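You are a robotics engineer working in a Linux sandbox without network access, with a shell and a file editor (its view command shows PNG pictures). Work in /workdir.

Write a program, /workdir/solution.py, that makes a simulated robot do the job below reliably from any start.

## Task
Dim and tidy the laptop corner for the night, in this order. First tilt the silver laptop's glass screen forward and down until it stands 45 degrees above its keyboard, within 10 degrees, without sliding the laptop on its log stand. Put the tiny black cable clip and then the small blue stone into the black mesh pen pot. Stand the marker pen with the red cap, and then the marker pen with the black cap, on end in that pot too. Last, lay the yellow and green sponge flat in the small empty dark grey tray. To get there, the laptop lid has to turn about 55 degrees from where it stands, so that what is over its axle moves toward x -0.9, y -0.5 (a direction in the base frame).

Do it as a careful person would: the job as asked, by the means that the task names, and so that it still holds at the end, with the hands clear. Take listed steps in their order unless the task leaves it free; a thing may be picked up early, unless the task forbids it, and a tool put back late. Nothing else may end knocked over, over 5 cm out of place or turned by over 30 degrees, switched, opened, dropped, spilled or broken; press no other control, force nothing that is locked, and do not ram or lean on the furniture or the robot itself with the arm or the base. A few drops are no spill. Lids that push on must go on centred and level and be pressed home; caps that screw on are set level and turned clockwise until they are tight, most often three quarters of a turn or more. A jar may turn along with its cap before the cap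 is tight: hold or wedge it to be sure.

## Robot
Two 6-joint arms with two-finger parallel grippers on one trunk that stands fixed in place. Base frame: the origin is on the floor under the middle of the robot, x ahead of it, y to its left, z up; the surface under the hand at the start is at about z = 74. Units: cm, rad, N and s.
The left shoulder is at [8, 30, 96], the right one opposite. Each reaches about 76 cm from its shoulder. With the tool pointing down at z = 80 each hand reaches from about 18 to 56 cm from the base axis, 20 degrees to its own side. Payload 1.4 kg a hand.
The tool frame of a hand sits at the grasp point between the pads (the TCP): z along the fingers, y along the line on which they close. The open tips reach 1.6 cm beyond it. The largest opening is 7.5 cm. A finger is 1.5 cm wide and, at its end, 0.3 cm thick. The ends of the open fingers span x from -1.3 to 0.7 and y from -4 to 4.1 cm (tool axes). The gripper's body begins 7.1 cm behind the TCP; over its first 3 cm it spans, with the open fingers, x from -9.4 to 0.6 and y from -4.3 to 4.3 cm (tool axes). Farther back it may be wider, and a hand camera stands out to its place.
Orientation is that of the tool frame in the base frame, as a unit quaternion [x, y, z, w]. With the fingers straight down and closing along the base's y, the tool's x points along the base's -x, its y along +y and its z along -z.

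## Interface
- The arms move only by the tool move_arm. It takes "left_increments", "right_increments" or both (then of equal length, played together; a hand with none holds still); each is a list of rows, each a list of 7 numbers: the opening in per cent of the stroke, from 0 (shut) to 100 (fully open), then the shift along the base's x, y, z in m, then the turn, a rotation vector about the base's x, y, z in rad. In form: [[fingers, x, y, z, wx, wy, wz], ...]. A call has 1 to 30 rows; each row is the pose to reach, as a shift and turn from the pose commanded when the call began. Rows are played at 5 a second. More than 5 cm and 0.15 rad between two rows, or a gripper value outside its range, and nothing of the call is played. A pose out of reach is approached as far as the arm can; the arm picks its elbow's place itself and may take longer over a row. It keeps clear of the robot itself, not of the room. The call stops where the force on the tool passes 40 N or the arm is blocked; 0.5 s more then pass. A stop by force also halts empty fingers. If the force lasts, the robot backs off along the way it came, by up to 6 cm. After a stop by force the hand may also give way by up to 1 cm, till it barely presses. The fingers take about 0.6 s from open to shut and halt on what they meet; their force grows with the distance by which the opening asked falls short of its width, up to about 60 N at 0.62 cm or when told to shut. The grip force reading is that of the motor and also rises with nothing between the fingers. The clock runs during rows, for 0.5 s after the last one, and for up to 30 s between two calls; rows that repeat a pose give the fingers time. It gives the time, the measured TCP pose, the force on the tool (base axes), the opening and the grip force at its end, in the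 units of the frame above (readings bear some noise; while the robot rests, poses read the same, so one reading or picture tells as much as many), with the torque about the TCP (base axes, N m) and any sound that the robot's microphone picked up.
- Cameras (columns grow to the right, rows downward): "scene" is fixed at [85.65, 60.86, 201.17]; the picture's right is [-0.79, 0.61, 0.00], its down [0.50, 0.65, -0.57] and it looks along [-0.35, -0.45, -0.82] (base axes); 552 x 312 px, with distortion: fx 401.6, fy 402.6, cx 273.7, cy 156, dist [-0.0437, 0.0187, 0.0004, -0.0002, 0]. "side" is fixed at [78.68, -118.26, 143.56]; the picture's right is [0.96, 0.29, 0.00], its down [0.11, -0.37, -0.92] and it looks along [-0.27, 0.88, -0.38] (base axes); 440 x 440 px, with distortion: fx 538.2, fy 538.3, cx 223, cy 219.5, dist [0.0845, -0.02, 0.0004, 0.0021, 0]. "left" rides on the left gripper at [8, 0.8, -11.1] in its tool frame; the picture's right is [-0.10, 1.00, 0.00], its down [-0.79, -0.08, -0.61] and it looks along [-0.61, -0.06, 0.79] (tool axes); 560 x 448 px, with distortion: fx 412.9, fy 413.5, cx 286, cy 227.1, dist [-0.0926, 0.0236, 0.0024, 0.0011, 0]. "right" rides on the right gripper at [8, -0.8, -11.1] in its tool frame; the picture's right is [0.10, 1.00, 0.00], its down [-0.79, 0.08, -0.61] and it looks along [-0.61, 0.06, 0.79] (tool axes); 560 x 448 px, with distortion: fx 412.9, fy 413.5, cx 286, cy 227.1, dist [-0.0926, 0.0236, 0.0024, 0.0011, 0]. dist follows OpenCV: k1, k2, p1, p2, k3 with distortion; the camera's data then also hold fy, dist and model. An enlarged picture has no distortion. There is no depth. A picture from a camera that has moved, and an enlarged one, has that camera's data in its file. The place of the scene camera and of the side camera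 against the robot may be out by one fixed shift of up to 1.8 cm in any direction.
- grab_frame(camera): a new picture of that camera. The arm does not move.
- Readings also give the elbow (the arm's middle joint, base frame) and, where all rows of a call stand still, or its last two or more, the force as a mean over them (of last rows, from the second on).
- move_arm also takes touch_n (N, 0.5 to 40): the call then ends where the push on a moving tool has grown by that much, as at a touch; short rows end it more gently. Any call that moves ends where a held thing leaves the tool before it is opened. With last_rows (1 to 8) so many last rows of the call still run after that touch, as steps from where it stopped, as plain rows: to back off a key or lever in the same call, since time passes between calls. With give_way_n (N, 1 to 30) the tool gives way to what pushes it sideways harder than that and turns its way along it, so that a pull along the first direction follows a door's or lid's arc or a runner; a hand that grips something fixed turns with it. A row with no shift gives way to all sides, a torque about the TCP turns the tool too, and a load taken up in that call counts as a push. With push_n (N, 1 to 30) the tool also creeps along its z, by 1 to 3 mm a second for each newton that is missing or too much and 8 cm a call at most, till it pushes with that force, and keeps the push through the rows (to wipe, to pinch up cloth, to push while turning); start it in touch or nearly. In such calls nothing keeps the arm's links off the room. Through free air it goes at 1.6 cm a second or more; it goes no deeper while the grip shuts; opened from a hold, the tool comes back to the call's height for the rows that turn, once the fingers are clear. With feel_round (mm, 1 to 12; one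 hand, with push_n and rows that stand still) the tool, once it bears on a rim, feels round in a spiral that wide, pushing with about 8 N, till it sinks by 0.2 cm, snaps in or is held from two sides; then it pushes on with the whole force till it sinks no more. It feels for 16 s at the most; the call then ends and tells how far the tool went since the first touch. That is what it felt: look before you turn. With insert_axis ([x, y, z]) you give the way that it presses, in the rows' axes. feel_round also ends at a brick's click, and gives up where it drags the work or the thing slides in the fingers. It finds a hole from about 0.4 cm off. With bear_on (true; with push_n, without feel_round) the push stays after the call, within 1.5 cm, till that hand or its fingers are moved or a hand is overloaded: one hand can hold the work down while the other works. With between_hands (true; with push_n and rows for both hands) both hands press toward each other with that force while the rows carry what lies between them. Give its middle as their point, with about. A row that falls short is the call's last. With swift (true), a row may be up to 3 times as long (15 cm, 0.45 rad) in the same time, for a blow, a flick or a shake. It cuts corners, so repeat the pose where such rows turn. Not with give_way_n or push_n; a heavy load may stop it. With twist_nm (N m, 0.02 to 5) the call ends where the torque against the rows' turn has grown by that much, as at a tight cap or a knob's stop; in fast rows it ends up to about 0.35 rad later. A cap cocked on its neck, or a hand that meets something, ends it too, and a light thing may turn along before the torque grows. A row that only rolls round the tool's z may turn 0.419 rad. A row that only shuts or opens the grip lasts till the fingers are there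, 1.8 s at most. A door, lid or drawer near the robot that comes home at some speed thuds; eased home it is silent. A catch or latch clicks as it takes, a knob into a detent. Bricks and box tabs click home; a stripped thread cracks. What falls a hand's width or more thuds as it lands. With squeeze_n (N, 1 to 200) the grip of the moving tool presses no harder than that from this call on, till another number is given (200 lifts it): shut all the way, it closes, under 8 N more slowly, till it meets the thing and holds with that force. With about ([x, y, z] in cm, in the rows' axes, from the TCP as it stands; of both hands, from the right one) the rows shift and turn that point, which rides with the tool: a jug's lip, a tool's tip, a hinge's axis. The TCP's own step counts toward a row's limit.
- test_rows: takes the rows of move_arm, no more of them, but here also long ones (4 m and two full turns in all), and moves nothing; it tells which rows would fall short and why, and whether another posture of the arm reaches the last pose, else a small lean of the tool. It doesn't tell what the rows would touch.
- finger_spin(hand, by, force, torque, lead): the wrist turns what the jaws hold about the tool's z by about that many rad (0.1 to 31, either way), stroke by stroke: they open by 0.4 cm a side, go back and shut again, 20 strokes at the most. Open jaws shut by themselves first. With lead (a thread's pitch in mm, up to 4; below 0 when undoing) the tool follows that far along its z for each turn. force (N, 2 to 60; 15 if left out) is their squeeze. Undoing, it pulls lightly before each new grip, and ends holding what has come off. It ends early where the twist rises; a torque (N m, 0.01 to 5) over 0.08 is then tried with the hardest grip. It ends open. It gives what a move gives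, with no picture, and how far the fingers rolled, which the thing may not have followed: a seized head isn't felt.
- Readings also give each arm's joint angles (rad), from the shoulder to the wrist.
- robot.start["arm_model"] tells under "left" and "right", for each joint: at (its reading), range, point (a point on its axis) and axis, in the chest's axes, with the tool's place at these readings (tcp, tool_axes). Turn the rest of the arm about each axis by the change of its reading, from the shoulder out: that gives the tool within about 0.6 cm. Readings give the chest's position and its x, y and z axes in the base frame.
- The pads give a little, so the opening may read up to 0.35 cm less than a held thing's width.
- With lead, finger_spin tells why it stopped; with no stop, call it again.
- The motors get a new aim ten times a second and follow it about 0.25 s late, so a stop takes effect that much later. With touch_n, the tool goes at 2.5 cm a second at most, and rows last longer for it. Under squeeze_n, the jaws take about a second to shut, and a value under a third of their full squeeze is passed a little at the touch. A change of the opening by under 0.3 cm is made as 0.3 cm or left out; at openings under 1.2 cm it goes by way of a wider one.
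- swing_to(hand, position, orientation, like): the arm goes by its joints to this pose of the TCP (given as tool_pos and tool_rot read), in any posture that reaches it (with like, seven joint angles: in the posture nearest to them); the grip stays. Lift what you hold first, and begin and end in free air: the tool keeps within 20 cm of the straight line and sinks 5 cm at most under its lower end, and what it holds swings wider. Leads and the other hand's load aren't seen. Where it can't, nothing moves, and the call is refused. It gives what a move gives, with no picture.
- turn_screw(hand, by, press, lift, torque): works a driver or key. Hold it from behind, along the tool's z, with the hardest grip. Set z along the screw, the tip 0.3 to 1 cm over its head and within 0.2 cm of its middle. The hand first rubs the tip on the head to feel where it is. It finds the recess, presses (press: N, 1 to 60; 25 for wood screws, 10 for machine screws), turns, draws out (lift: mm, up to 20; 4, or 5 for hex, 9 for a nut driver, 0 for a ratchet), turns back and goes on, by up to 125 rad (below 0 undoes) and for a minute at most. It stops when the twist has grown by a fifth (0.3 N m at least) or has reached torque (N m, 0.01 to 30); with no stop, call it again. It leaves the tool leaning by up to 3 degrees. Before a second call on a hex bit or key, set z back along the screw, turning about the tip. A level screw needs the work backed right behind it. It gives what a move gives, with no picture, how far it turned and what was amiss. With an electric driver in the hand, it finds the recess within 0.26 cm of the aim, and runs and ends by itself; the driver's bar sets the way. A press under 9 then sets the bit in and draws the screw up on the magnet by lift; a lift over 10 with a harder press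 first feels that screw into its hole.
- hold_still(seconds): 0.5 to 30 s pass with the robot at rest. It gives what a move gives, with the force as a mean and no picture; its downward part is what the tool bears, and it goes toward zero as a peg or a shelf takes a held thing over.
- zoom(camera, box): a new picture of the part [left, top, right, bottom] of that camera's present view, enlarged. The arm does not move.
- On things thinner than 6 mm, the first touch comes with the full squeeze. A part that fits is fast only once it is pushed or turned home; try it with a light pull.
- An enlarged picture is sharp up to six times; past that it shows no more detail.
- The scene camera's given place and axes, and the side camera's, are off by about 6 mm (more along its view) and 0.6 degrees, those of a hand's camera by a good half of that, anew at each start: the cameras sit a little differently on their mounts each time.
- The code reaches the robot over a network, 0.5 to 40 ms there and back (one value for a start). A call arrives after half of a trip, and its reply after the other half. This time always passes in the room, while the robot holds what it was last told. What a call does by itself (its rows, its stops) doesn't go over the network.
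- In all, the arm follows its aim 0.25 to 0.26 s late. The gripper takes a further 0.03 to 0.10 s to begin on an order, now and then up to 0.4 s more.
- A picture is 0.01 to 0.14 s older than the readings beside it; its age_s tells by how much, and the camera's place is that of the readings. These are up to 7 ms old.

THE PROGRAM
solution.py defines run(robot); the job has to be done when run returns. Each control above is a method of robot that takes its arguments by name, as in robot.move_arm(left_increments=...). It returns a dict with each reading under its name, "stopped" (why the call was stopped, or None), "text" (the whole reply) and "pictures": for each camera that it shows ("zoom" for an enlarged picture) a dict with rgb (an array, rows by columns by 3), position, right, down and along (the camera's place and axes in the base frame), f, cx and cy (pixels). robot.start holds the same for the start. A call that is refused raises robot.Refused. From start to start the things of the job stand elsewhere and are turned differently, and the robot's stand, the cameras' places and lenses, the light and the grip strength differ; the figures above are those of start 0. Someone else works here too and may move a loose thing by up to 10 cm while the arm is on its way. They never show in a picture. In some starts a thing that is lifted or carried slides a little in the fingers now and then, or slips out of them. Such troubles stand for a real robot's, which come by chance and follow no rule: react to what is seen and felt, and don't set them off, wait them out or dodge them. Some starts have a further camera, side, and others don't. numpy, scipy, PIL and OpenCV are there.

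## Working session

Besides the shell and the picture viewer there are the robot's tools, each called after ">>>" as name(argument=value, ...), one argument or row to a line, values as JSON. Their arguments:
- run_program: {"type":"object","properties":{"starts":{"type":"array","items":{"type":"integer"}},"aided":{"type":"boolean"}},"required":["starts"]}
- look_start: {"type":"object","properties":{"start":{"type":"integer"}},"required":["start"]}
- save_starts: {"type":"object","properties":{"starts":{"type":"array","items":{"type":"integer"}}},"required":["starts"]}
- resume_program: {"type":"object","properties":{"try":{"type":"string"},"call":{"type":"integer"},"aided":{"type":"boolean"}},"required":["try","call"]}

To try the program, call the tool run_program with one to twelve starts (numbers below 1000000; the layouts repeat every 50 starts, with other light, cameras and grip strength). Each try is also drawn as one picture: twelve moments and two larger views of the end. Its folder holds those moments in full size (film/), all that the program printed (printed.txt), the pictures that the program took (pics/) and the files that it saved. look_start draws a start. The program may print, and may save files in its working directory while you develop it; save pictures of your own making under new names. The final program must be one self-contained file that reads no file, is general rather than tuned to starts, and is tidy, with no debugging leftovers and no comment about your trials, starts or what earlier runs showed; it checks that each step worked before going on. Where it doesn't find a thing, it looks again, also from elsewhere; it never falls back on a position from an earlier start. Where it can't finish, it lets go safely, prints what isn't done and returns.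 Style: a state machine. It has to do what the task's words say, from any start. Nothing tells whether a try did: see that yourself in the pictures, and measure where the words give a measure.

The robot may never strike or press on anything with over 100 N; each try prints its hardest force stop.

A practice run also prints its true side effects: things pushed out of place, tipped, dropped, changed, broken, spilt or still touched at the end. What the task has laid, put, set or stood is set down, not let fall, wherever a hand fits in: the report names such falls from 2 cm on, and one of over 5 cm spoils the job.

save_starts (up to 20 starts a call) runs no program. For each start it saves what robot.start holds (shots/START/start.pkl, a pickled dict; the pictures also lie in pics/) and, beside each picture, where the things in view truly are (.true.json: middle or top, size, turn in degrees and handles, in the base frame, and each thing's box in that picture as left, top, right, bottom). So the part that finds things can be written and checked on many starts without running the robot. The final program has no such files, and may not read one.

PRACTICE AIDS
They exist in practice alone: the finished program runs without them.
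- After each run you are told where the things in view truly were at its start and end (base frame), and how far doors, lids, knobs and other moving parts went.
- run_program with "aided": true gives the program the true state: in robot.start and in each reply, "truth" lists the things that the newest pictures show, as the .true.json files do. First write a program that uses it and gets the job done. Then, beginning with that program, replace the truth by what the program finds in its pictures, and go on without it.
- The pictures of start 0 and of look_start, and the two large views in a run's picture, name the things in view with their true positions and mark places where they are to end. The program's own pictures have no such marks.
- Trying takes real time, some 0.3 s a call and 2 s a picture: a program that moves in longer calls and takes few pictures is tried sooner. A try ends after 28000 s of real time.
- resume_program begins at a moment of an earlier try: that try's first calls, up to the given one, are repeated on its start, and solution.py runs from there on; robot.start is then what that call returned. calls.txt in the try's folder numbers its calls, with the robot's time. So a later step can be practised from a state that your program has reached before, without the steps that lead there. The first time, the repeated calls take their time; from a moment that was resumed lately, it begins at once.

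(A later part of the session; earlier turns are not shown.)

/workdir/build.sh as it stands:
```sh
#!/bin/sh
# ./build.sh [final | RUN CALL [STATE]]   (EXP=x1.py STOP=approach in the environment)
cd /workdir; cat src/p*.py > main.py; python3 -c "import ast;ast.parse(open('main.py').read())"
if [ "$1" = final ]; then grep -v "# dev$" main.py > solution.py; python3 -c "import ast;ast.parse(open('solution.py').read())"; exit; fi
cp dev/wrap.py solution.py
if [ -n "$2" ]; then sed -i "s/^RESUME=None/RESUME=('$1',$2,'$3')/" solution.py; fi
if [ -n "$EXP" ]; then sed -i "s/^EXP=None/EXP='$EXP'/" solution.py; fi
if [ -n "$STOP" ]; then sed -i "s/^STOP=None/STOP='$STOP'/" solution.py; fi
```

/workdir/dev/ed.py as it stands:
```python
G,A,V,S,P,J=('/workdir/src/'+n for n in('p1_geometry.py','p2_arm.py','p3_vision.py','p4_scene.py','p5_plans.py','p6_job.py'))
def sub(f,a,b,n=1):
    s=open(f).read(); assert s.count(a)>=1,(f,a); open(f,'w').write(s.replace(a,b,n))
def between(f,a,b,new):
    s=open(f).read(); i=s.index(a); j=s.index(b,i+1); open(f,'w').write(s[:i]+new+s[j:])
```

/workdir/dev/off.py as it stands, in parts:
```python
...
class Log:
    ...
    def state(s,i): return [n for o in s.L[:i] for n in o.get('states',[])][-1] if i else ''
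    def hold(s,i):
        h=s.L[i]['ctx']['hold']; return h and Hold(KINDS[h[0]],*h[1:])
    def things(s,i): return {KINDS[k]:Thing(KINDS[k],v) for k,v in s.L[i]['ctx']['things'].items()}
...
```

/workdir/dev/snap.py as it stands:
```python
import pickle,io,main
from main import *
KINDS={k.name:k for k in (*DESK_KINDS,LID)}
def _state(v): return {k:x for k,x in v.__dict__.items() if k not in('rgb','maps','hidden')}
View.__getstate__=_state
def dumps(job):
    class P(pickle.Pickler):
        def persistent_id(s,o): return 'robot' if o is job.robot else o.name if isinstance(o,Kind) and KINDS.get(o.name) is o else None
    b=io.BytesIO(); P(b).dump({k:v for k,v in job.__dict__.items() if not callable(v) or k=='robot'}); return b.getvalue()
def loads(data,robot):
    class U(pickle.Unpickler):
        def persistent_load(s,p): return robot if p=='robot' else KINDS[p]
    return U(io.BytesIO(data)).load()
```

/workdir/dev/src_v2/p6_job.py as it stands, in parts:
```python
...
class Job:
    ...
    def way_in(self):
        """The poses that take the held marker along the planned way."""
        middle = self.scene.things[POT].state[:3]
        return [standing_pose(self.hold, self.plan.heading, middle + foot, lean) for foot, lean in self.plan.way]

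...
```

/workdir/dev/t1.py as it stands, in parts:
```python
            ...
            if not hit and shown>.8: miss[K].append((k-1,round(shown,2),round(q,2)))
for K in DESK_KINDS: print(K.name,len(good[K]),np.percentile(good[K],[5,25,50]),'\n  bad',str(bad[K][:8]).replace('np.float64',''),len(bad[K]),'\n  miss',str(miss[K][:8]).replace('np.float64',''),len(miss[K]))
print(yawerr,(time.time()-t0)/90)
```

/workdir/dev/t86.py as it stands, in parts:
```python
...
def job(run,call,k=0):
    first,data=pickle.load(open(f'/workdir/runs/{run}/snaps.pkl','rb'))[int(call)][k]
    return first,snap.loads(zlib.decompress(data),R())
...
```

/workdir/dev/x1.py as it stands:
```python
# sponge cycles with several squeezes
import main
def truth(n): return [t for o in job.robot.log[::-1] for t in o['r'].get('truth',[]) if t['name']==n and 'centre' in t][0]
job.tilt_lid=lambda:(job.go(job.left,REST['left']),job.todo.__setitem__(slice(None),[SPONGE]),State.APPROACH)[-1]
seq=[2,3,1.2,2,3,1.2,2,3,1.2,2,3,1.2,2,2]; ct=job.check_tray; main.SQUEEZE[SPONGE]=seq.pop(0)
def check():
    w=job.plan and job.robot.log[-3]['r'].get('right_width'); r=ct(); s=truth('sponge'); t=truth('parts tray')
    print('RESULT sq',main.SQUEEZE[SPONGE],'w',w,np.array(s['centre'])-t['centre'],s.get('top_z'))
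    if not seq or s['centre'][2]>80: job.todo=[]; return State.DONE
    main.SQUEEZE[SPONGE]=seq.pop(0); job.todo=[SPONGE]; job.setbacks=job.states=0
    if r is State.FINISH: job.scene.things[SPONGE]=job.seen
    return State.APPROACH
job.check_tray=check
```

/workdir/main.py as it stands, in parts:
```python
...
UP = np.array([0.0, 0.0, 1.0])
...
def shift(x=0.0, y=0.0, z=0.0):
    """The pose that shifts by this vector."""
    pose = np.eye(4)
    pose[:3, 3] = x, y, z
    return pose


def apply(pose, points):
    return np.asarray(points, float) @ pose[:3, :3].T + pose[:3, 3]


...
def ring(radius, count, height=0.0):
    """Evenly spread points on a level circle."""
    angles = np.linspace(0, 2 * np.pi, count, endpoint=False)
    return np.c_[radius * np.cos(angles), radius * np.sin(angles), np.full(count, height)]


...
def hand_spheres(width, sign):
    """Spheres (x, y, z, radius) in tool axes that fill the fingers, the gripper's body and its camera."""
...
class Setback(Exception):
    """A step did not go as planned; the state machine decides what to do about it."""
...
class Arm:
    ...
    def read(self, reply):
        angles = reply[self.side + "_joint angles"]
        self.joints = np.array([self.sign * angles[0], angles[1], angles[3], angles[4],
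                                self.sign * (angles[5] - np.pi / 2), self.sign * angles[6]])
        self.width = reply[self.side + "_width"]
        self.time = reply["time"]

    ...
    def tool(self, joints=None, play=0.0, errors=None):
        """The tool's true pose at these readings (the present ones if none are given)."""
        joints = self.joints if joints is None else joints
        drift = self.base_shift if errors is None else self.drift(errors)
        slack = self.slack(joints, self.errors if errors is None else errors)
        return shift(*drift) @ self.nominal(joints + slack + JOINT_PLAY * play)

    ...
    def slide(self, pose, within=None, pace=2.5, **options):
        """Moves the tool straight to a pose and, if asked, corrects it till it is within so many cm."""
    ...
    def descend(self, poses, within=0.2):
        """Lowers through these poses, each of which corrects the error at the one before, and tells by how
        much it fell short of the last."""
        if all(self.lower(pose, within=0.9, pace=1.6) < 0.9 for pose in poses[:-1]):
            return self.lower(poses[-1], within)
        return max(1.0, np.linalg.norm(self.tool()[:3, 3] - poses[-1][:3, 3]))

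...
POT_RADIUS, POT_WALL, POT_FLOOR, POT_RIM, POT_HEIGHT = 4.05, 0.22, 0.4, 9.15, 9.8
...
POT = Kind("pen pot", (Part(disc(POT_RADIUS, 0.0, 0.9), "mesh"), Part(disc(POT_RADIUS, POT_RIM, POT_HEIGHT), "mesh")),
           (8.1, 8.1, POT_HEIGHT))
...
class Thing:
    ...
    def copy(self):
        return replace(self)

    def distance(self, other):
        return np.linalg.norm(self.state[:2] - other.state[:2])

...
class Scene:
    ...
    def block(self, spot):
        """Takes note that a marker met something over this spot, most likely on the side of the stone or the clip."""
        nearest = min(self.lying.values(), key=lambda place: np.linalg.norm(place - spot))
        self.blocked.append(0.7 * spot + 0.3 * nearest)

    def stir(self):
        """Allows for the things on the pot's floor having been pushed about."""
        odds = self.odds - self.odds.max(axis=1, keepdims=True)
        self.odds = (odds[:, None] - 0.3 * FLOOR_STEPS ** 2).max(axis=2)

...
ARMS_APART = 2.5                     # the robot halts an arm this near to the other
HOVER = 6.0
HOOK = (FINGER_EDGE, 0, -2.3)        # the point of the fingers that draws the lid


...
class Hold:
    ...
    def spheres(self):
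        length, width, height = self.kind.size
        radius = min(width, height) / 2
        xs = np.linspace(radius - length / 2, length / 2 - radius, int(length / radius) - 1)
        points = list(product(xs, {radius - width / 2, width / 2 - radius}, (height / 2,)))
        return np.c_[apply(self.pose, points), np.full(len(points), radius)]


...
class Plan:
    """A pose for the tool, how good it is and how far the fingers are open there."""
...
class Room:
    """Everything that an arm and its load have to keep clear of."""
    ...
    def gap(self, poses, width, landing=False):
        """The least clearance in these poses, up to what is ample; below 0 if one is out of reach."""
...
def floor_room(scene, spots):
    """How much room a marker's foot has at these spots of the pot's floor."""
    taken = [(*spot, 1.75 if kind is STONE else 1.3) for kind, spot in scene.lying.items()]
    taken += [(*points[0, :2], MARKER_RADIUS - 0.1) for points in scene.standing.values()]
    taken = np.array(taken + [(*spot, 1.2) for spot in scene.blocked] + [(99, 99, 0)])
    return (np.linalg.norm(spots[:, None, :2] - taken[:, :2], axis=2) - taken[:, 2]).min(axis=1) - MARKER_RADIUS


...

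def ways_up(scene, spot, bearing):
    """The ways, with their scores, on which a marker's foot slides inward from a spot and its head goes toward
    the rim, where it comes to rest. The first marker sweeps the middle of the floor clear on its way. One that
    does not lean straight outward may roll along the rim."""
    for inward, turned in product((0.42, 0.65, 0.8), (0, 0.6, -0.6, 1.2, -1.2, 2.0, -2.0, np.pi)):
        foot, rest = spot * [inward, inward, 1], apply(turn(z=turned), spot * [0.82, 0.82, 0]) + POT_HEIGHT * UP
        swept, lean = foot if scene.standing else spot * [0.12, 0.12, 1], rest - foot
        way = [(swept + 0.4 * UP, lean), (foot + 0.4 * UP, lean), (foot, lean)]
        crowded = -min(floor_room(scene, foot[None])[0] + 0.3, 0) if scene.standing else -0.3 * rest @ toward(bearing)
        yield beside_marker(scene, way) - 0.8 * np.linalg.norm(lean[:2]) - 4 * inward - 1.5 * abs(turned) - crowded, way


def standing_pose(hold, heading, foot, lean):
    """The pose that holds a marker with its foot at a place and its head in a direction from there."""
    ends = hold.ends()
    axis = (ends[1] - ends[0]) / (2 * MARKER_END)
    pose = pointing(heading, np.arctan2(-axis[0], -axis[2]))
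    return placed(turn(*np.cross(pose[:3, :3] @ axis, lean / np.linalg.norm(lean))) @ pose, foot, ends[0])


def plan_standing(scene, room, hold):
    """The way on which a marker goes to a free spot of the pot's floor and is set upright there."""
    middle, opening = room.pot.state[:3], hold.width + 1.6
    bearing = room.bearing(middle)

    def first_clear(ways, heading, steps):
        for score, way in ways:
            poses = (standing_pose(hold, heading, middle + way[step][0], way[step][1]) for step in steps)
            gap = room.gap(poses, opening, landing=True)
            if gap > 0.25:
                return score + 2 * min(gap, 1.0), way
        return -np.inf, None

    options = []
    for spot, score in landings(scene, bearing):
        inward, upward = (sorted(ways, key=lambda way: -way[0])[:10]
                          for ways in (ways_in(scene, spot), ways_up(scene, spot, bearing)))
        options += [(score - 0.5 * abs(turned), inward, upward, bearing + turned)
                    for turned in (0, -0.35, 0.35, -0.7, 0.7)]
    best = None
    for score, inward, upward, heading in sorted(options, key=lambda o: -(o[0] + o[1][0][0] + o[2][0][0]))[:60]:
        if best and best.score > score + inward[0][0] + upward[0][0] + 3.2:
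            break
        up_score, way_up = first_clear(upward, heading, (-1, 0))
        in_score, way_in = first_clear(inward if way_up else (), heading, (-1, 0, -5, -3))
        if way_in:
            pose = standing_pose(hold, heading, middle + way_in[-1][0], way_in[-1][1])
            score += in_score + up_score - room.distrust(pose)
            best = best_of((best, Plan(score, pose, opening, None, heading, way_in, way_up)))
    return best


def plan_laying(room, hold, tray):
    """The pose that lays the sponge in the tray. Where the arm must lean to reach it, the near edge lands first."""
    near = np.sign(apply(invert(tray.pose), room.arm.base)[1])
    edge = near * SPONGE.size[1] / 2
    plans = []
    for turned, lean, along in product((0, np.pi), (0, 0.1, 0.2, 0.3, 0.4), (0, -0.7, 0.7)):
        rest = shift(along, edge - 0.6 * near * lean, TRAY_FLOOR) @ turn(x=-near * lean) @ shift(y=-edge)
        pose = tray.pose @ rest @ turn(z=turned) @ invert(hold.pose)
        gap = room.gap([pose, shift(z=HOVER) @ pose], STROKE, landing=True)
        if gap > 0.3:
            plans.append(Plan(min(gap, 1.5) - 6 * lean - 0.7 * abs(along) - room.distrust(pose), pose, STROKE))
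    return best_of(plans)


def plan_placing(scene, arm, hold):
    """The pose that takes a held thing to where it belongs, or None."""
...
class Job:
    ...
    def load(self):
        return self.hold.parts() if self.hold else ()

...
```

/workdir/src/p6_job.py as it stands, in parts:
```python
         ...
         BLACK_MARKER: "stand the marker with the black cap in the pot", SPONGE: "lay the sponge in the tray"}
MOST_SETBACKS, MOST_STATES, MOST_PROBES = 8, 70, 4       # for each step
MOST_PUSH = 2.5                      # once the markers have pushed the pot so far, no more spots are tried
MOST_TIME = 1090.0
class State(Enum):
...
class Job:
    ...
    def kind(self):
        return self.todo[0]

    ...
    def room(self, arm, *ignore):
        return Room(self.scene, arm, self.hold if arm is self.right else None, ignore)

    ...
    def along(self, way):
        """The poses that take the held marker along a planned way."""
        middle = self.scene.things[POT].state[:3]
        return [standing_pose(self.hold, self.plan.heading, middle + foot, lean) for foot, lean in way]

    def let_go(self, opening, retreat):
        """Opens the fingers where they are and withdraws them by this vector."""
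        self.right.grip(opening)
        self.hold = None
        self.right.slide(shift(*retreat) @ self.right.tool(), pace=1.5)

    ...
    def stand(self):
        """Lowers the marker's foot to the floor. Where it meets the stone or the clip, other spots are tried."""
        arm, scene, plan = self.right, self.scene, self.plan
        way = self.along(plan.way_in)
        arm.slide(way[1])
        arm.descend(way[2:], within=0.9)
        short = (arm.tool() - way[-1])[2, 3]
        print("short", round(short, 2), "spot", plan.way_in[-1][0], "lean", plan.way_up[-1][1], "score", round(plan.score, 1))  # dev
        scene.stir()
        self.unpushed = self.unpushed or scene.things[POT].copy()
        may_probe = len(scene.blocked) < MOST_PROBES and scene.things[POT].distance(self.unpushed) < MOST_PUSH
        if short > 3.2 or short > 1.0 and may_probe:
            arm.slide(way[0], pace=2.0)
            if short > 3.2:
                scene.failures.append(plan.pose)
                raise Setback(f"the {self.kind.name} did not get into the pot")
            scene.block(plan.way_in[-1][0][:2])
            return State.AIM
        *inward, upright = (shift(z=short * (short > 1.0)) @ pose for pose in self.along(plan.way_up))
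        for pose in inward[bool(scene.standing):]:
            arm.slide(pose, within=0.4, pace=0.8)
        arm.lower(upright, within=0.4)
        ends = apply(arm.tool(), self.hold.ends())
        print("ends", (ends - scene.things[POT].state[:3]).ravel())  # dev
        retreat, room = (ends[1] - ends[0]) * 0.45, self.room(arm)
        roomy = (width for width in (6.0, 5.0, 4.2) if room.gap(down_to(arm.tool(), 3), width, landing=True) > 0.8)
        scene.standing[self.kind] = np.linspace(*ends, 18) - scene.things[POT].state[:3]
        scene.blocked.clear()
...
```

```bash
cd /workdir && cat > /tmp/e.py <<'EOF'
from ed import *
sub(P,'''def ways_up(scene, spot, bearing):''','''def way_aside(scene, foot, lean):
    """The way on which a marker's foot that is held up over a spot steps to a freer one close by, if there is one."""
    spots = np.r_[ring(2.7, 48, POT_FLOOR), ring(2.0, 24, POT_FLOOR)]
    free = np.where(np.linalg.norm(spots - foot, axis=1) < 1.8, floor_room(scene, spots), -np.inf)
    spot = spots[free.argmax()]
    way = [(foot + 3.2 * UP, lean)] + [(spot + height * UP, lean + foot - spot) for height in (3.2, 1.3, 0)]
    return way if free.max() > -0.3 else None


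def ways_up(scene, spot, bearing):''')
sub(J,'''    def let_go(self, opening, retreat):''','''    def sound(self, way):
        """Takes the held marker down along a way and tells by how much its foot stays above the floor."""
        poses = self.along(way)
        self.right.slide(poses[0])
        self.right.descend(poses[1:], within=0.9)
        short = (self.right.tool() - poses[-1])[2, 3]
        print("short", round(short, 2), "spot", way[-1][0], "score", round(self.plan.score, 1))  # dev
        if ON_FLOOR < short <= IN_POT:
            self.scene.block(way[-1][0][:2])
        return short

    def let_go(self, opening, retreat):''')
between(J,'''        way = self.along(plan.way_in)
        arm.slide(way[1])''','''        for pose in inward''','''        short = self.sound(plan.way_in[1:])
        scene.stir()
        self.unpushed = self.unpushed or scene.things[POT].copy()
        may_probe = len(scene.blocked) <= MOST_PROBES and scene.things[POT].distance(self.unpushed) < MOST_PUSH
        if ON_FLOOR < short <= IN_POT and may_probe:
            way = way_aside(scene, *plan.way_in[-1])
            if way and self.room(arm).gap(self.along(way), arm.width, landing=True) > 0:
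                short = self.sound(way)
        if short > IN_POT or short > ON_FLOOR and may_probe:
            arm.slide(self.along(plan.way_in)[0], pace=2.0)
            if short > IN_POT:
                scene.failures.append(plan.pose)
                raise Setback(f"the {self.kind.name} did not get into the pot")
            return State.AIM
        *inward, upright = (shift(z=short * (short > ON_FLOOR)) @ pose for pose in self.along(plan.way_up))
''')
sub(J,'''MOST_SETBACKS, MOST_STATES, MOST_PROBES = 8, 70, 4       # for each step
MOST_PUSH = 2.5 ''','''ON_FLOOR, IN_POT = 1.0, 3.2          # a marker held up between these heights has met the stone or the clip
MOST_SETBACKS, MOST_STATES, MOST_PROBES = 8, 70, 5       # for each step
MOST_PUSH = 2.2 ''')
EOF
cat dev/ed.py; PYTHONPATH=dev python3 /tmp/e.py; sed -n '/def stand/,/def lay/p' src/p6_job.py; ./build.sh 056_start304 175
```

```text
G,A,V,S,P,J=('/workdir/src/'+n for n in('p1_geometry.py','p2_arm.py','p3_vision.py','p4_scene.py','p5_plans.py','p6_job.py'))
def sub(f,a,b,n=1):
    s=open(f).read(); assert s.count(a)>=1,(f,a); open(f,'w').write(s.replace(a,b,n))
def between(f,a,b,new):
    s=open(f).read(); i=s.index(a); j=s.index(b,i+1); open(f,'w').write(s[:i]+new+s[j:])
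    def stand(self):
        """Lowers the marker's foot to the floor. Where it meets the stone or the clip, other spots are tried."""
        arm, scene, plan = self.right, self.scene, self.plan
        short = self.sound(plan.way_in[1:])
        scene.stir()
        self.unpushed = self.unpushed or scene.things[POT].copy()
        may_probe = len(scene.blocked) <= MOST_PROBES and scene.things[POT].distance(self.unpushed) < MOST_PUSH
        if ON_FLOOR < short <= IN_POT and may_probe:
            way = way_aside(scene, *plan.way_in[-1])
            if way and self.room(arm).gap(self.along(way), arm.width, landing=True) > 0:
                short = self.sound(way)
        if short > IN_POT or short > ON_FLOOR and may_probe:
            arm.slide(self.along(plan.way_in)[0], pace=2.0)
            if short > IN_POT:
                scene.failures.append(plan.pose)
                raise Setback(f"the {self.kind.name} did not get into the pot")
            return State.AIM
        *inward, upright = (shift(z=short * (short > ON_FLOOR)) @ pose for pose in self.along(plan.way_up))
        for pose in inward[bool(scene.standing):]:
            arm.slide(pose, within=0.4, pace=0.8)
        arm.lower(upright, within=0.4)
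        ends = apply(arm.tool(), self.hold.ends())
        print("ends", (ends - scene.things[POT].state[:3]).ravel())  # dev
        retreat, room = (ends[1] - ends[0]) * 0.45, self.room(arm)
        roomy = (width for width in (6.0, 5.0, 4.2) if room.gap(down_to(arm.tool(), 3), width, landing=True) > 0.8)
        scene.standing[self.kind] = np.linspace(*ends, 18) - scene.things[POT].state[:3]
        scene.blocked.clear()
        self.let_go(next(roomy, plan.opening), retreat)
        self.park()
        return State.CHECK_POT

    def lay(self):
```

```bash
cd /workdir && cat > /tmp/e.py <<'EOF'
from ed import *
between(P,'''def way_aside(''','''def ways_up(''','')
between(P,'''def plan_standing(''','''    options = []
    for spot, score in landings''','''def first_clear(room, hold, heading, ways, steps):
    """The first of these ways, with its score, on which the hand and the marker are clear at the given steps."""
    for score, way in ways:
        poses = (standing_pose(hold, heading, room.pot.state[:3] + way[step][0], way[step][1]) for step in steps)
        gap = room.gap(poses, hold.width + MARKER_PLAY, landing=True)
        if gap > 0.25:
            return score + 2 * min(gap, 1.0), way
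    return -np.inf, None


def plan_standing(scene, room, hold):
    """The way on which a marker goes to a free spot of the pot's floor and is set upright there."""
    middle = room.pot.state[:3]
    bearing = room.bearing(middle)
''')
sub(P,'first_clear(upward, heading, (-1, 0))','first_clear(room, hold, heading, upward, (-1, 0))')
sub(P,'first_clear(inward if way_up else (), heading, (-1, 0, -5, -3))','first_clear(room, hold, heading, inward if way_up else (), (-1, 0, -5, -3))')
sub(P,'Plan(score, pose, opening, None, heading, way_in, way_up)','Plan(score, pose, hold.width + MARKER_PLAY, None, heading, way_in, way_up)')
sub(P,'''def plan_laying(''','''def plan_aside(scene, room, hold, plan):
    """The plan by which a marker's foot that is held up on its way down steps to a freer spot close by, or None."""
    foot, lean = plan.way_in[-1]
    spots = np.r_[ring(2.7, 48, POT_FLOOR), ring(2.0, 24, POT_FLOOR)]
    free = np.where(np.linalg.norm(spots - foot, axis=1) < 1.8, floor_room(scene, spots), -np.inf)
    spot = spots[free.argmax()]
    way = [(foot + 3.2 * UP, lean)] + [(spot + height * UP, lean + foot - spot) for height in (3.2, 1.3, 0)]
    upward = sorted(ways_up(scene, spot, room.bearing(room.pot.state)), key=lambda way: -way[0])
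    way_in, way_up = (first_clear(room, hold, plan.heading, ways, (-1, 0))[1] for ways in ([(0, way)], upward))
    return replace(plan, way_in=way_in, way_up=way_up) if free.max() > -0.3 and way_in and way_up else None


def plan_laying(''')
sub(P,'''HOVER = 6.0
''','''HOVER = 6.0
MARKER_PLAY = 1.6                    # by so much the fingers must be able to open where they let go of a marker
''')
sub(J,'''        short = self.sound(plan.way_in[1:])
''','''        above, short = self.along(plan.way_in)[0], self.sound(plan.way_in[1:])
''')
between(J,'''            way = way_aside(''','''        if short > IN_POT or''','''            aside = plan_aside(scene, self.room(arm), self.hold, plan)
            if aside:
                plan, short = aside, self.sound(aside.way_in)
''')
sub(J,'arm.slide(self.along(plan.way_in)[0], pace=2.0)','arm.slide(above, pace=2.0)')
EOF
PYTHONPATH=dev python3 /tmp/e.py; ./build.sh 056_start304 175; cd dev; cat > t107.py <<'EOF'
from t86 import *
for run,c in (('056_start304',109),('056_start304',125),('056_start304',175),('056_start304',191),('054_start231',225),('054_start229',196),('050_start211',97),('049_start104',136),('048_start105',135)):
    Sn=pickle.load(open(f'/workdir/runs/{run}/snaps.pkl','rb')); G=Log(run)
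    _,D=job(run,c,len(Sn[c])-1); S=D['scene']; p=D['plan']; S.block(p.way_in[-1][0][:2])
    a=plan_aside(S,Room(S,D['right'],D['hold']),D['hold'],p)
    T={}
    for o in G.L[:c+8]:
        for t in o['r'].get('truth',[]):
            if 'centre' in t: T[t['name']]=np.array(t['centre'][:2])
    print(run,c,'foot',p.way_in[-1][0][:2],'true',T['blue stone']-T['pen pot'],T['cable clip']-T['pen pot'],'standing',[x[0,:2] for x in S.standing.values()],'aside',a and (a.way_in[-1][0][:2],*a.way_up[-1]))
EOF
python3 t107.py
```

```text
056_start304 109 foot [ 1.98 -1.98] true [0.9 1.2] [-2.4  0. ] standing [] aside (array([ 0.35, -2.68]), array([ 0.15, -1.12,  0.4 ]), array([ 0.14, -1.07,  9.4 ]))
056_start304 125 foot [ 2.7  -0.72] true [1.  1.1] [-2.5 -0.1] standing [] aside None
056_start304 175 foot [ 2.42 -1.4 ] true [0.9 1.3] [-2.6  1. ] standing [array([-1.31, -1.5 ])] aside None
056_start304 191 foot [2.8 0. ] true [0.8 1.4] [-2.6  0.9] standing [array([-1.3, -1.5])] aside None
054_start231 225 foot [2.8 0. ] true [0.6 2.1] [-1.8 -1.9] standing [array([ 0.29, -0.32])] aside (array([ 2.14, -1.64]), array([ 1.71, -1.31,  0.4 ]), array([0.5 , 1.19, 9.4 ]))
054_start229 196 foot [-0.72 -2.7 ] true [ 1.7 -1. ] [-1.1 -1.2] standing [array([-0.32,  1.25])] aside None
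050_start211 97 foot [ 1.4  -2.42] true [0.  0.6] [2.6 0.7] standing [] aside (array([-0.35, -2.68]), array([-0.23, -1.74,  0.4 ]), array([-0.06, -0.46,  9.4 ]))
049_start104 136 foot [-2.7  -0.72] true [ 0.2 -1.8] [-2.1  1.2] standing [array([1.2 , 1.01])] aside None
048_start105 135 foot [-0.72 -2.7 ] true [-1.3  1. ] [-1.6 -2. ] standing [array([2.18, 0.3 ])] aside (array([ 1.03, -2.49]), array([ 0.43, -1.05,  0.4 ]), array([ 0.41, -1.  ,  9.4 ]))
```

```bash
cd /workdir/dev; cat > t108.py <<'EOF'
from t86 import *
for run,c in (('056_start304',125),('056_start304',175),('056_start304',191),('054_start229',196),('049_start104',136)):
    Sn=pickle.load(open(f'/workdir/runs/{run}/snaps.pkl','rb'))
    _,D=job(run,c,len(Sn[c])-1); scene=D['scene']; plan=D['plan']; scene.block(plan.way_in[-1][0][:2]); hold=D['hold']; room=Room(scene,D['right'],hold)
    foot, lean = plan.way_in[-1]
    spots = np.r_[ring(2.7, 48, POT_FLOOR), ring(2.0, 24, POT_FLOOR)]
    free = np.where(np.linalg.norm(spots - foot, axis=1) < 1.8, floor_room(scene, spots), -np.inf)
    spot = spots[free.argmax()]
    way = [(foot + 3.2 * UP, lean)] + [(spot + height * UP, lean + foot - spot) for height in (3.2, 1.3, 0)]
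    g=lambda w,h=plan.heading:round(room.gap([standing_pose(hold,h,room.pot.state[:3]+w[0],w[1])],hold.width+1.6,True),2)
    upward = sorted(ways_up(scene, spot, room.bearing(room.pot.state)), key=lambda way: -way[0])
    print(run,c,foot,spot,free.max().round(2),'heading',round(plan.heading,2),'plan',g(plan.way_in[-1]),g(plan.way_up[-1]),'aside',[g(w) for w in way],'up',[(round(s,1),g(w[-1])) for s,w in upward if g(w[-1])>0][:5])
EOF
python3 t108.py | sed 's/np.float64//g'
```

```text
056_start304 125 [ 2.7  -0.72  0.4 ] [2.49 1.03 0.4 ] -0.96 heading 0.41 plan 1.97 1.52 aside [2.5, 2.5, 2.5, (1.96)] up [((-0.9), (1.75)), ((-1.3), (1.86)), ((-1.6), (1.9)), ((-2.2), (1.38)), ((-2.2), (1.37))]
056_start304 175 [ 2.42 -1.4   0.4 ] [ 1.03 -2.49  0.4 ] -0.02 heading 0.06 plan 0.29 0.66 aside [(1.48), (1.82), (0.4), (-0.02)] up [((-3.0), (0.06)), ((-4.4), (0.69)), ((-4.7), (0.49)), ((-4.9), (0.36)), ((-9.7), (0.29))]
056_start304 191 [2.8 0.  0.4] [2.14 1.64 0.4 ] -1.05 heading 0.4 plan 0.5 0.64 aside [(2.0), (1.92), (0.6), (0.13)] up [((-4.0), (0.54)), ((-4.8), (0.38)), ((-5.2), (0.29)), ((-5.4), (0.3)), ((-6.5), (0.24))]
054_start229 196 [-0.72 -2.7   0.4 ] [-0.  -2.7  0.4] -1.0 heading 1.08 plan 1.3 1.14 aside [(1.94), (1.96), (1.52), (1.12)] up [((-3.0), (1.07)), ((-3.1), (1.13)), ((-3.2), (0.95)), ((-4.4), (0.7)), ((-4.4), (0.84))]
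049_start104 136 [-2.7  -0.72  0.4 ] [-2.14 -1.64  0.4 ] -0.77 heading 0.4 plan 1.64 1.66 aside [2.5, 2.5, (2.36), (1.83)] up [((-2.7), (1.52)), ((-2.9), (1.63)), ((-3.0), (1.69)), ((-3.9), (1.23)), ((-3.9), (1.29))]
```

```bash
cd /workdir && cat > /tmp/e.py <<'EOF'
from ed import *
between(P,'''    way_in, way_up = (first_clear''','''def plan_laying''','''    way_up = first_clear(room, hold, plan.heading, upward, (-1, 0))[1]
    gap = room.gap([standing_pose(hold, plan.heading, middle + spot, way[-1][1])], hold.width, landing=True)
    return replace(plan, way_in=way, way_up=way_up) if free.max() > -0.3 and gap > 0 and way_up else None


''')
sub(P,'''    foot, lean = plan.way_in[-1]
    spots = np.r_''','''    middle, (foot, lean) = room.pot.state[:3], plan.way_in[-1]
    spots = np.r_''')
sub(P,'room.bearing(room.pot.state)), key','room.bearing(middle)), key')
EOF
PYTHONPATH=dev python3 /tmp/e.py; ./build.sh 056_start304 175; cd dev; python3 t107.py | sed -n 3p
```

```text
056_start304 175 foot [ 2.42 -1.4 ] true [0.9 1.3] [-2.6  1. ] standing [array([-1.31, -1.5 ])] aside None
```

>>> resume_program(
  try="056_start304",
  call=175,
  aided=true,
)

```text
start 304: the program ran to its end; ended at 589 s after 64 calls; force stops 0; side effects: none; picture: runs/057_start304/film.png
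truly, at the start (base frame, cm): laptop lid middle [59.0, 27.9, 95.8], turned to 100.1 degrees (shut 0.0, open 125.0); cable clip middle [34.2, -19.5, 75.1], turned -96.0 degrees; pen pot middle [55.4, -9.0, 78.9], turned 78.0 degrees; blue stone middle [42.9, -8.3, 75.2], turned 22.0 degrees; marker pen middle [35.6, -30.4, 74.9], turned 143.0 degrees; pen pot top [55.4, -9.0, 74.4], turned 78.0 degrees; marker pen middle [47.6, -15.3, 74.9], turned 88.0 degrees; sponge middle [31.6, -10.1, 75.6]; parts tray top [56.0, -22.0, 74.3], turned -90.0 degrees; laptop function key middle [40.8, 30.1, 84.2], slid to -0.0 (shut 0.0, open 0.2); laptop control key middle [39.7, 32.0, 84.2], slid to -0.0 (shut 0.0, open 0.2); laptop alt key middle [41.9, 28.2, 84.2], slid to -0.0 (shut 0.0, open 0.2); laptop shift key middle [42.1, 32.1, 84.2], slid to -0.0 (shut 0.0, open 0.2); laptop z key middle [43.8, 29.3, 84.2], slid to -0.0 (shut 0.0, open 0.2); laptop a key middle [44.6, 32.3, 84.2], slid to -0.0 (shut 0.0, open 0.2); laptop caps key middle [43.5, 34.2, 84.2], slid to -0.0 (shut 0.0, open 0.2)
truly, at the end (base frame, cm): laptop lid middle [50.5, 23.0, 92.9], turned to 46.2 degrees (shut 0.0, open 125.0); cable clip middle [56.0, -6.6, 75.2], turned 25.0 degrees; pen pot middle [58.6, -7.7, 78.9], turned 80.0 degrees; blue stone middle [59.5, -6.5, 75.6], turned -47.0 degrees; marker pen middle [57.5, -9.0, 81.1], turned 16.0 degrees; pen pot top [58.6, -7.7, 74.4], turned 80.0 degrees; marker pen middle [60.2, -6.7, 82.2], turned 177.0 degrees; sponge middle [55.3, -22.4, 76.0]; parts tray top [55.9, -22.0, 74.3], turned -90.0 degrees; laptop shift key middle [42.1, 32.1, 84.2], slid to -0.0 (shut 0.0, open 0.2); computer mouse middle [41.5, -53.1, 76.1], turned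 -92.0 degrees; computer mouse scroll wheel middle [44.2, -52.9, 76.7], turned to -0.0 degrees (shut 0.0, open 360.0); charging pad middle [51.2, -45.0, 74.5], turned -90.0 degrees; laptop space key middle [45.7, 21.6, 84.2], slid to -0.0 (shut 0.0, open 0.2); laptop middle [47.9, 19.5, 83.5], turned -60.0 degrees; parts tray middle [55.9, -22.0, 74.8], turned -90.0 degrees
truly, parts that move: laptop lid turns from 0 (shut) to 125 (open) degrees: 100.1 at the start, 46.2 to 100.1 on the way, 46.2 at the end; laptop function key slides from 0 (shut) to 2 (open) mm: -0 at the start, -0 to -0 on the way, -0 at the end; laptop control key slides from 0 (shut) to 2 (open) mm: -0 at the start, -0 to -0 on the way, -0 at the end; laptop alt key slides from 0 (shut) to 2 (open) mm: -0 at the start, -0 to -0 on the way, -0 at the end; laptop shift key slides from 0 (shut) to 2 (open) mm: -0 at the start, -0 to -0 on the way, -0 at the end; laptop z key slides from 0 (shut) to 2 (open) mm: -0 at the start, -0 to -0 on the way, -0 at the end; laptop a key slides from 0 (shut) to 2 (open) mm: -0 at the start, -0 to -0 on the way, -0 at the end; laptop caps key slides from 0 (shut) to 2 (open) mm: -0 at the start, -0 to -0 on the way, -0 at the end
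{'OPENBLAS_NUM_THREADS': '1', 'OMP_NUM_THREADS': '1'} 2
cpu 15 calls 65 MB 320
```

```bash
cd /workdir; grep short runs/057_start304/trace.txt | cut -c1-200; sed -n '/^def plan_aside/,/^def plan_laying/p' src/p5_plans.py; cd dev; cat >> t108.py <<'EOF'
    print('   closed',room.gap([standing_pose(hold,plan.heading,room.pot.state[:3]+spot,way[-1][1])],hold.width,True), first_clear(room,hold,plan.heading,upward,(-1,0))[0])
EOF
python3 t108.py | sed 's/np.float64//g' | sed -n 3,4p
```

```text
[175 t446] survey [175 t446] stand short 2.23 spot [ 2.42 -1.4   0.4 ] score 2.5
[191 t486] stand short 3.05 spot [-1.4   2.42  0.4 ] score 2.0
def plan_aside(scene, room, hold, plan):
    """The plan by which a marker's foot that is held up on its way down steps to a freer spot close by, or None."""
    middle, (foot, lean) = room.pot.state[:3], plan.way_in[-1]
    spots = np.r_[ring(2.7, 48, POT_FLOOR), ring(2.0, 24, POT_FLOOR)]
    free = np.where(np.linalg.norm(spots - foot, axis=1) < 1.8, floor_room(scene, spots), -np.inf)
    spot = spots[free.argmax()]
    way = [(foot + 3.2 * UP, lean)] + [(spot + height * UP, lean + foot - spot) for height in (3.2, 1.3, 0)]
    upward = sorted(ways_up(scene, spot, room.bearing(middle)), key=lambda way: -way[0])
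    way_up = first_clear(room, hold, plan.heading, upward, (-1, 0))[1]
    gap = room.gap([standing_pose(hold, plan.heading, middle + spot, way[-1][1])], hold.width, landing=True)
    return replace(plan, way_in=way, way_up=way_up) if free.max() > -0.3 and gap > 0 and way_up else None


def plan_laying(room, hold, tray):
056_start304 175 [ 2.42 -1.4   0.4 ] [ 1.03 -2.49  0.4 ] -0.02 heading 0.06 plan 0.29 0.66 aside [(1.48), (1.82), (0.4), (-0.02)] up [((-3.0), (0.06)), ((-4.4), (0.69)), ((-4.7), (0.49)), ((-4.9), (0.36)), ((-9.7), (0.29))]
   closed -0.7502642088653634 -2.9822143236159553
```

```bash
cd /workdir/dev; cat > t109.py <<'EOF'
from t86 import *
import re,os
for run in sys.argv[1:]:
    if not os.path.exists(f'/workdir/runs/{run}/snaps.pkl'): continue
    Sn=pickle.load(open(f'/workdir/runs/{run}/snaps.pkl','rb')); tr=open(f'/workdir/runs/{run}/trace.txt').read()
    for c,s in re.findall(r'\[(\d+) t\d+\] stand short ([-\d.]+)',tr):
        c=int(c); _,D=job(run,c,len(Sn[c])-1); scene=D['scene']; plan=D['plan']; hold=D['hold']
        if not scene.standing: continue
        room=Room(scene,D['right'],hold); n=len(room.spheres)-18
        def g(way,w):
            o=[]
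            for f,l in way:
                pose=standing_pose(hold,plan.heading,room.pot.state[:3]+f,l); h=hand_spheres(round(w,1),1); p=apply(pose,h[:,:3]); m=room.spheres[n:]
                o.append((np.linalg.norm(p[:,None]-m[:,:3],axis=2)-m[:,3]-h[:,3:]).min())
            return np.array(o).round(1)
        a,b=g(plan.way_in[-3:]+plan.way_up[-1:],hold.width),g(plan.way_in[-1:]+plan.way_up[-1:],plan.opening)
        if a.min()<.3 or float(s)>.5: print(run,c,'short',s,'closed',a,'open',b)
EOF
python3 t109.py $(ls ../runs | grep -E '^(04[4589]|05[04567])_')
```

```text
045_start72 150 short 0.65 closed [2.3 1.9 1.7 1.9] open [1.4 1.2]
048_start105 135 short 1.14 closed [3.1 2.5 2.5 2. ] open [2.6 2. ]
048_start105 152 short 0.63 closed [3.3 2.8 2.9 1.3] open [3.1 1.2]
049_start104 136 short 1.21 closed [2.8 2.2 2.1 2.7] open [2.2 2.9]
050_start211 147 short 0.04 closed [ 0.8 -0.2 -0.3 -0.2] open [0.5 0.6]
054_start229 196 short 1.79 closed [2.1 1.6 1.4 3.2] open [1.3 3.1]
054_start231 225 short 2.59 closed [ 0.3 -0.3 -0.3 -0.4] open [0.4 0.3]
054_start231 241 short 0.24 closed [0.5 0.  0.1 0.3] open [0.7 0.5]
056_start287 136 short 0.08 closed [ 1.3  0.  -0.1 -0.5] open [0.7 0.3]
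056_start304 175 short 2.28 closed [ 1.  -0.4 -0.5 -0.1] open [0.3 0.7]
056_start304 191 short 2.39 closed [ 1.6  0.2 -0.3 -0.1] open [0.5 0.6]
057_start304 175 short 2.23 closed [ 1.  -0.4 -0.5 -0.1] open [0.3 0.7]
057_start304 191 short 3.05 closed [2.5 1.7 1.4 1.4] open [0.7 0.6]
```

```bash
cd /workdir && cat > /tmp/e.py <<'EOF'
from ed import *
between(P,'''def first_clear(''','''def plan_standing(''','''def first_clear(room, hold, heading, ways, steps):
    """The first of these ways, with its score, on which the hand is clear at the given steps, shut or opened."""
    for score, way in ways:
        poses = [standing_pose(hold, heading, room.pot.state[:3] + way[step][0], way[step][1]) for step in steps]
        gap = room.gap(poses, hold.width + MARKER_PLAY, landing=True)
        if gap > 0.25:
            gap = min(gap, room.gap(poses[:1], hold.width, landing=True))
        if gap > 0.25:
            return score + 2 * min(gap, 1.0), way
    return -np.inf, None


''')
EOF
cp main.py /tmp/main_old.py; PYTHONPATH=dev python3 /tmp/e.py; ./build.sh; cd dev; cat > t110.py <<'EOF'
from t86 import *
import re,os
for run in sys.argv[1:]:
    if not os.path.exists(f'/workdir/runs/{run}/snaps.pkl'): continue
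    Sn=pickle.load(open(f'/workdir/runs/{run}/snaps.pkl','rb')); tr=open(f'/workdir/runs/{run}/trace.txt').read()
    for c,s in re.findall(r'\[(\d+) t\d+\] stand short ([-\d.]+)',tr):
        c=int(c); _,D=job(run,c,len(Sn[c])-1); was=D['plan']
        if not D['scene'].standing: continue
        o=max(k for k,l in Sn.items() if k<=c and any(n=='offer' for n,_ in l)); _,D=job(run,o,[n for n,_ in Sn[o]].index('offer'))
        scene=D['scene']; scene.blocked=[]; t=time.time(); p=plan_placing(scene,D['right'],D['hold'])
        if p is None or abs(p.score-was.score)>.3 or float(s)>1:
            print(run,c,'short',s,'was',was.way_in[-1][0][:2],round(was.score,1),round(was.heading,1),'now',p and (p.way_in[-1][0][:2],p.way_in[-1][1][:2],round(p.score,1),round(p.heading,1)),round(time.time()-t,1),flush=True)
EOF
python3 t110.py $(ls ../runs | grep -E '^(04[4589]|05[0456])_') | sed 's/np.float64//g; s/array//g'
```

```text
044_start57 135 short 0.09 was [-1.98  1.98] 0.9 -0.1 now (([-1.98,  1.98]), ([ 0.16, -0.93]), (1.6), (-0.4)) 0.3
044_start60 130 short 0.05 was [-2.8  0. ] 1.9 1.2 now (([-2.8,  0. ]), ([0.98, 1.05]), (0.4), (1.2)) 0.5
048_start105 135 short 1.14 was [-0.72 -2.7 ] 5.4 0.4 now (([-0.72, -2.7 ]), ([-1.09,  1.65]), (5.4), (0.4)) 0.2
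048_start105 152 short 0.63 was [ 1.4  -2.42] 3.0 0.8 now (([ 1.4 , -2.42]), ([-2.45,  0.61]), (3.3), (0.8)) 0.4
049_start104 136 short 1.21 was [-2.7  -0.72] 2.9 0.4 now (([-2.7 , -0.72]), ([ 0.89, -0.33]), (2.9), (0.4)) 0.2
049_start104 153 short 0.13 was [-2.7   0.72] 0.4 0.4 now (([-2.7 , -0.72]), ([ 1.65, -1.09]), (3.9), (0.4)) 0.2
050_start211 147 short 0.04 was [ 1.4  -2.42] 2.8 0.2 now (([-0.72,  2.7 ]), ([ 0.72, -0.6 ]), (-4.5), (-0.2)) 2.2
054_start229 196 short 1.79 was [-0.72 -2.7 ] 1.5 1.1 now (([-0.72, -2.7 ]), ([0.17, 1.75]), (1.5), (1.1)) 0.8
054_start231 225 short 2.59 was [2.8 0. ] -3.0 0.5 now (([-2.7 ,  0.72]), ([ 0.6 , -0.72]), (-5.1), (-0.2)) 2.4
054_start231 241 short 0.24 was [-2.7   0.72] -4.8 -0.2 now (([-2.7 ,  0.72]), ([ 0.6 , -0.72]), (-6.1), (-0.2)) 2.2
056_start287 136 short 0.08 was [ 2.7  -0.72] 1.5 1.2 now (([2.8, 0. ]), ([-0.98,  1.05]), (0.5), (0.1)) 1.0
056_start304 175 short 2.28 was [ 2.42 -1.4 ] 2.5 0.1 now (([ 2.42, -1.4 ]), ([-0.61,  2.45]), (0.6), (-0.3)) 1.3
056_start304 191 short 2.39 was [2.8 0. ] 0.4 0.4 now (([-1.4 ,  2.42]), ([ 1.4 , -0.32]), (-2.6), (-0.3)) 2.3
```

```bash
cd /workdir && cat > /tmp/e.py <<'EOF'
from ed import *
between(P,'''def first_clear(''','''def plan_standing(''','''def clearest(room, hold, heading, ways, steps):
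    """The best of these ways, with its score, on which the opened hand is clear at the given steps. A way loses
    where the shut fingers would brush the other marker at its end."""
    best = (-np.inf, None)
    for score, way in ways:
        if score + 1.5 < best[0]:
            break
        poses = [standing_pose(hold, heading, room.pot.state[:3] + way[step][0], way[step][1]) for step in steps]
        gap = room.gap(poses, hold.width + MARKER_PLAY, landing=True)
        if gap > 0.25:
            score += 2 * min(gap, 1.0) + 4 * min(room.gap(poses[:1], hold.width, landing=True) - 0.3, 0)
            best = max(best, (score, way), key=lambda option: option[0])
    return best


''')
sub(P,'first_clear','clearest',9)
sub(P,'key=lambda way: -way[0])[:10]','key=lambda way: -way[0])[:16]')
EOF
PYTHONPATH=dev python3 /tmp/e.py; ./build.sh; cd dev; sed -i 's/round(time.time()-t,1),flush/p and [round(Room(scene,D["right"],D["hold"]).gap([standing_pose(D["hold"],p.heading,scene.things[POT].state[:3]+w[0],w[1])],D["hold"].width,True),1) for w in (p.way_in[-1],p.way_up[-1])],round(time.time()-t,1),flush/' t110.py
python3 t110.py $(ls ../runs | grep -E '^(04[4589]|05[0456])_') | sed 's/np.float64//g; s/array//g; s/[()]//g'
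```

```text
044_start60 130 short 0.05 was [-2.8  0. ] 1.9 1.2 now [-2.8,  0. ], [0.98, 1.05], 1.0, 1.2 [0.8, 0.6] 0.9
048_start105 135 short 1.14 was [-0.72 -2.7 ] 5.4 0.4 now [-0.72, -2.7 ], [-1.09,  1.65], 5.4, 0.4 [1.6, 1.6] 0.2
048_start105 152 short 0.63 was [ 1.4  -2.42] 3.0 0.8 now [ 1.4 , -2.42], [-2.45,  0.61], 3.3, 0.8 [1.0, 0.9] 0.4
049_start104 136 short 1.21 was [-2.7  -0.72] 2.9 0.4 now [-2.7 , -0.72], [ 0.89, -0.33], 2.9, 0.4 [1.7, 1.6] 0.2
049_start104 153 short 0.13 was [-2.7   0.72] 0.4 0.4 now [-2.7 , -0.72], [ 1.65, -1.09], 3.9, 0.4 [1.5, 1.8] 0.2
049_start112 147 short 0.44 was [-0.  -2.8] 2.1 0.7 now [-0. , -2.8], [-1.05,  0.98], 2.6, 0.7 [1.3, 0.9] 0.3
049_start150 139 short 0.14 was [-0.72  2.7 ] 3.1 -0.4 now [-0.72,  2.7 ], [-1.09, -1.65], 3.7, -0.4 [1.3, 0.9] 0.4
050_start209 147 short 0.16 was [-0.72  2.7 ] -1.7 0.1 now [0. , 2.8], [-1.82, -1.75], -1.4, -0.3 [1.2, 1.1] 1.4
050_start211 147 short 0.04 was [ 1.4  -2.42] 2.8 0.2 now [ 1.98, -1.98], [-0.93,  0.16], -0.9, 0.2 [-0.2, -0.0] 3.2
054_start229 196 short 1.79 was [-0.72 -2.7 ] 1.5 1.1 now [-0.72, -2.7 ], [-0.33,  0.89], 1.7, 0.4 [1.4, 1.2] 1.0
054_start231 225 short 2.59 was [2.8 0. ] -3.0 0.5 now [-2.7 ,  0.72], [ 0.6 , -0.72], -4.0, -0.2 [0.3, 0.7] 4.3
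055_start274 138 short 0.03 was [-0.72 -2.7 ] 4.6 0.1 now [-0.72, -2.7 ], [-0.33,  0.89], 5.1, 0.4 [1.5, 1.4] 0.3
056_start287 136 short 0.08 was [ 2.7  -0.72] 1.5 1.2 now [-1.98,  1.98], [ 0.93, -0.16], 1.1, 0.5 [1.5, 1.4] 1.8
056_start300 140 short 0.07 was [-2.8  0. ] 4.8 -0.4 now [-2.7 , -0.72], [0.6 , 0.72], 5.1, -0.4 [1.5, 1.2] 0.4
056_start301 133 short 0.26 was [2.42 1.4 ] 3.0 1.0 now [2.7 , 0.72], [-0.6 , -0.72], 3.5, 1.0 [1.3, 1.3] 1.9
056_start304 175 short 2.28 was [ 2.42 -1.4 ] 2.5 0.1 now [ 2.42, -1.4 ], [-0.61,  2.45], 0.6, -0.3 [1.1, 1.0] 3.1
056_start304 191 short 2.39 was [2.8 0. ] 0.4 0.4 now [2.8, 0. ], [-0.7,  0. ], -2.0, 0.4 [-0.2, -0.2] 5.4
```

```bash
cd /workdir && STOP=sponge ./build.sh 056_start304 168; grep -n "^EXP\|^RESUME\|^STOP" solution.py
```

```text
7:RESUME=('056_start304',168,'')
8:STOP='sponge'
9:EXP=None
```

>>> resume_program(
  try="056_start304",
  call=168,
  aided=true,
)

```text
start 304: the program ran to its end; ended at 556 s after 49 calls; force stops 0; side effects: none; picture: runs/058_start304/film.png
truly, at the start (base frame, cm): laptop lid middle [59.0, 27.9, 95.8], turned to 100.1 degrees (shut 0.0, open 125.0); cable clip middle [34.2, -19.5, 75.1], turned -96.0 degrees; pen pot middle [55.4, -9.0, 78.9], turned 78.0 degrees; blue stone middle [42.9, -8.3, 75.2], turned 22.0 degrees; marker pen middle [35.6, -30.4, 74.9], turned 143.0 degrees; pen pot top [55.4, -9.0, 74.4], turned 78.0 degrees; marker pen middle [47.6, -15.3, 74.9], turned 88.0 degrees; sponge middle [31.6, -10.1, 75.6]; parts tray top [56.0, -22.0, 74.3], turned -90.0 degrees; laptop function key middle [40.8, 30.1, 84.2], slid to -0.0 (shut 0.0, open 0.2); laptop control key middle [39.7, 32.0, 84.2], slid to -0.0 (shut 0.0,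 open 0.2); laptop alt key middle [41.9, 28.2, 84.2], slid to -0.0 (shut 0.0, open 0.2); laptop shift key middle [42.1, 32.1, 84.2], slid to -0.0 (shut 0.0, open 0.2); laptop z key middle [43.8, 29.3, 84.2], slid to -0.0 (shut 0.0, open 0.2); laptop a key middle [44.6, 32.3, 84.2], slid to -0.0 (shut 0.0, open 0.2); laptop caps key middle [43.5, 34.2, 84.2], slid to -0.0 (shut 0.0, open 0.2)
truly, at the end (base frame, cm): laptop lid middle [50.5, 23.0, 92.9], turned to 46.2 degrees (shut 0.0, open 125.0); cable clip middle [55.7, -7.2, 75.2], turned 33.0 degrees; pen pot middle [58.4, -8.0, 78.9], turned 87.0 degrees; blue stone middle [59.5, -6.6, 75.6], turned -38.0 degrees; marker pen middle [57.7, -7.2, 80.5], turned -108.0 degrees; pen pot top [58.4, -8.0, 74.4], turned 87.0 degrees; marker pen middle [60.1, -7.8, 81.0], turned -141.0 degrees; sponge middle [31.6, -10.1, 75.6]; parts tray top [56.0, -22.0, 74.3], turned -90.0 degrees; laptop right key middle [52.9, 9.2, 84.2], slid to -0.0 (shut 0.0, open 0.2); laptop up key middle [54.7, 10.3, 84.2], slid to -0.0 (shut 0.0, open 0.2); laptop down key middle [51.8, 11.1, 84.2], slid to -0.0 (shut 0.0, open 0.2); laptop slash key middle [53.6, 12.2, 84.2], slid to -0.0 (shut 0.0, open 0.2); laptop left key middle [50.7, 13.0, 84.2], slid to -0.0 (shut 0.0, open 0.2); midi keyboard pad two middle [66.7, -2.5, 81.1], slid to -0.0 (shut 0.0, open 0.2); midi keyboard pad three middle [66.7, -7.3, 81.1], slid to -0.0 (shut 0.0, open 0.2)
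truly, parts that move: laptop lid turns from 0 (shut) to 125 (open) degrees: 100.1 at the start, 46.2 to 100.1 on the way, 46.2 at the end; laptop function key slides from 0 (shut) to 2 (open) mm: -0 at the start, -0 to -0 on the way, -0 at the end; laptop control key slides from 0 (shut) to 2 (open) mm: -0 at the start, -0 to -0 on the way, -0 at the end; laptop alt key slides from 0 (shut) to 2 (open) mm: -0 at the start, -0 to -0 on the way, -0 at the end; laptop shift key slides from 0 (shut) to 2 (open) mm: -0 at the start, -0 to -0 on the way, -0 at the end; laptop z key slides from 0 (shut) to 2 (open) mm: -0 at the start, -0 to -0 on the way, -0 at the end; laptop a key slides from 0 (shut) to 2 (open) mm: -0 at the start, -0 to -0 on the way, -0 at the end; laptop caps key slides from 0 (shut) to 2 (open) mm: -0 at the start, -0 to -0 on the way, -0 at the end
{'OPENBLAS_NUM_THREADS': '1', 'OMP_NUM_THREADS': '1'} 2
cpu 29 calls 50 MB 319
```

```bash
cd /workdir && grep -h "short\|ends" runs/058_start304/trace.txt | cut -c1-200; STOP=sponge ./build.sh 056_start304 109
```

```text
[177 t460] stand short 2.59 spot [ 2.42 -1.4   0.4 ] score 1.8
short 2.43 spot [ 1.03 -2.49  0.4 ] score 1.8
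[198 t510] stand short 2.58 spot [2.7  0.72 0.4 ] score -1.7
ends [ 0.92  0.47  3.15  2.54  0.89 16.48]
```

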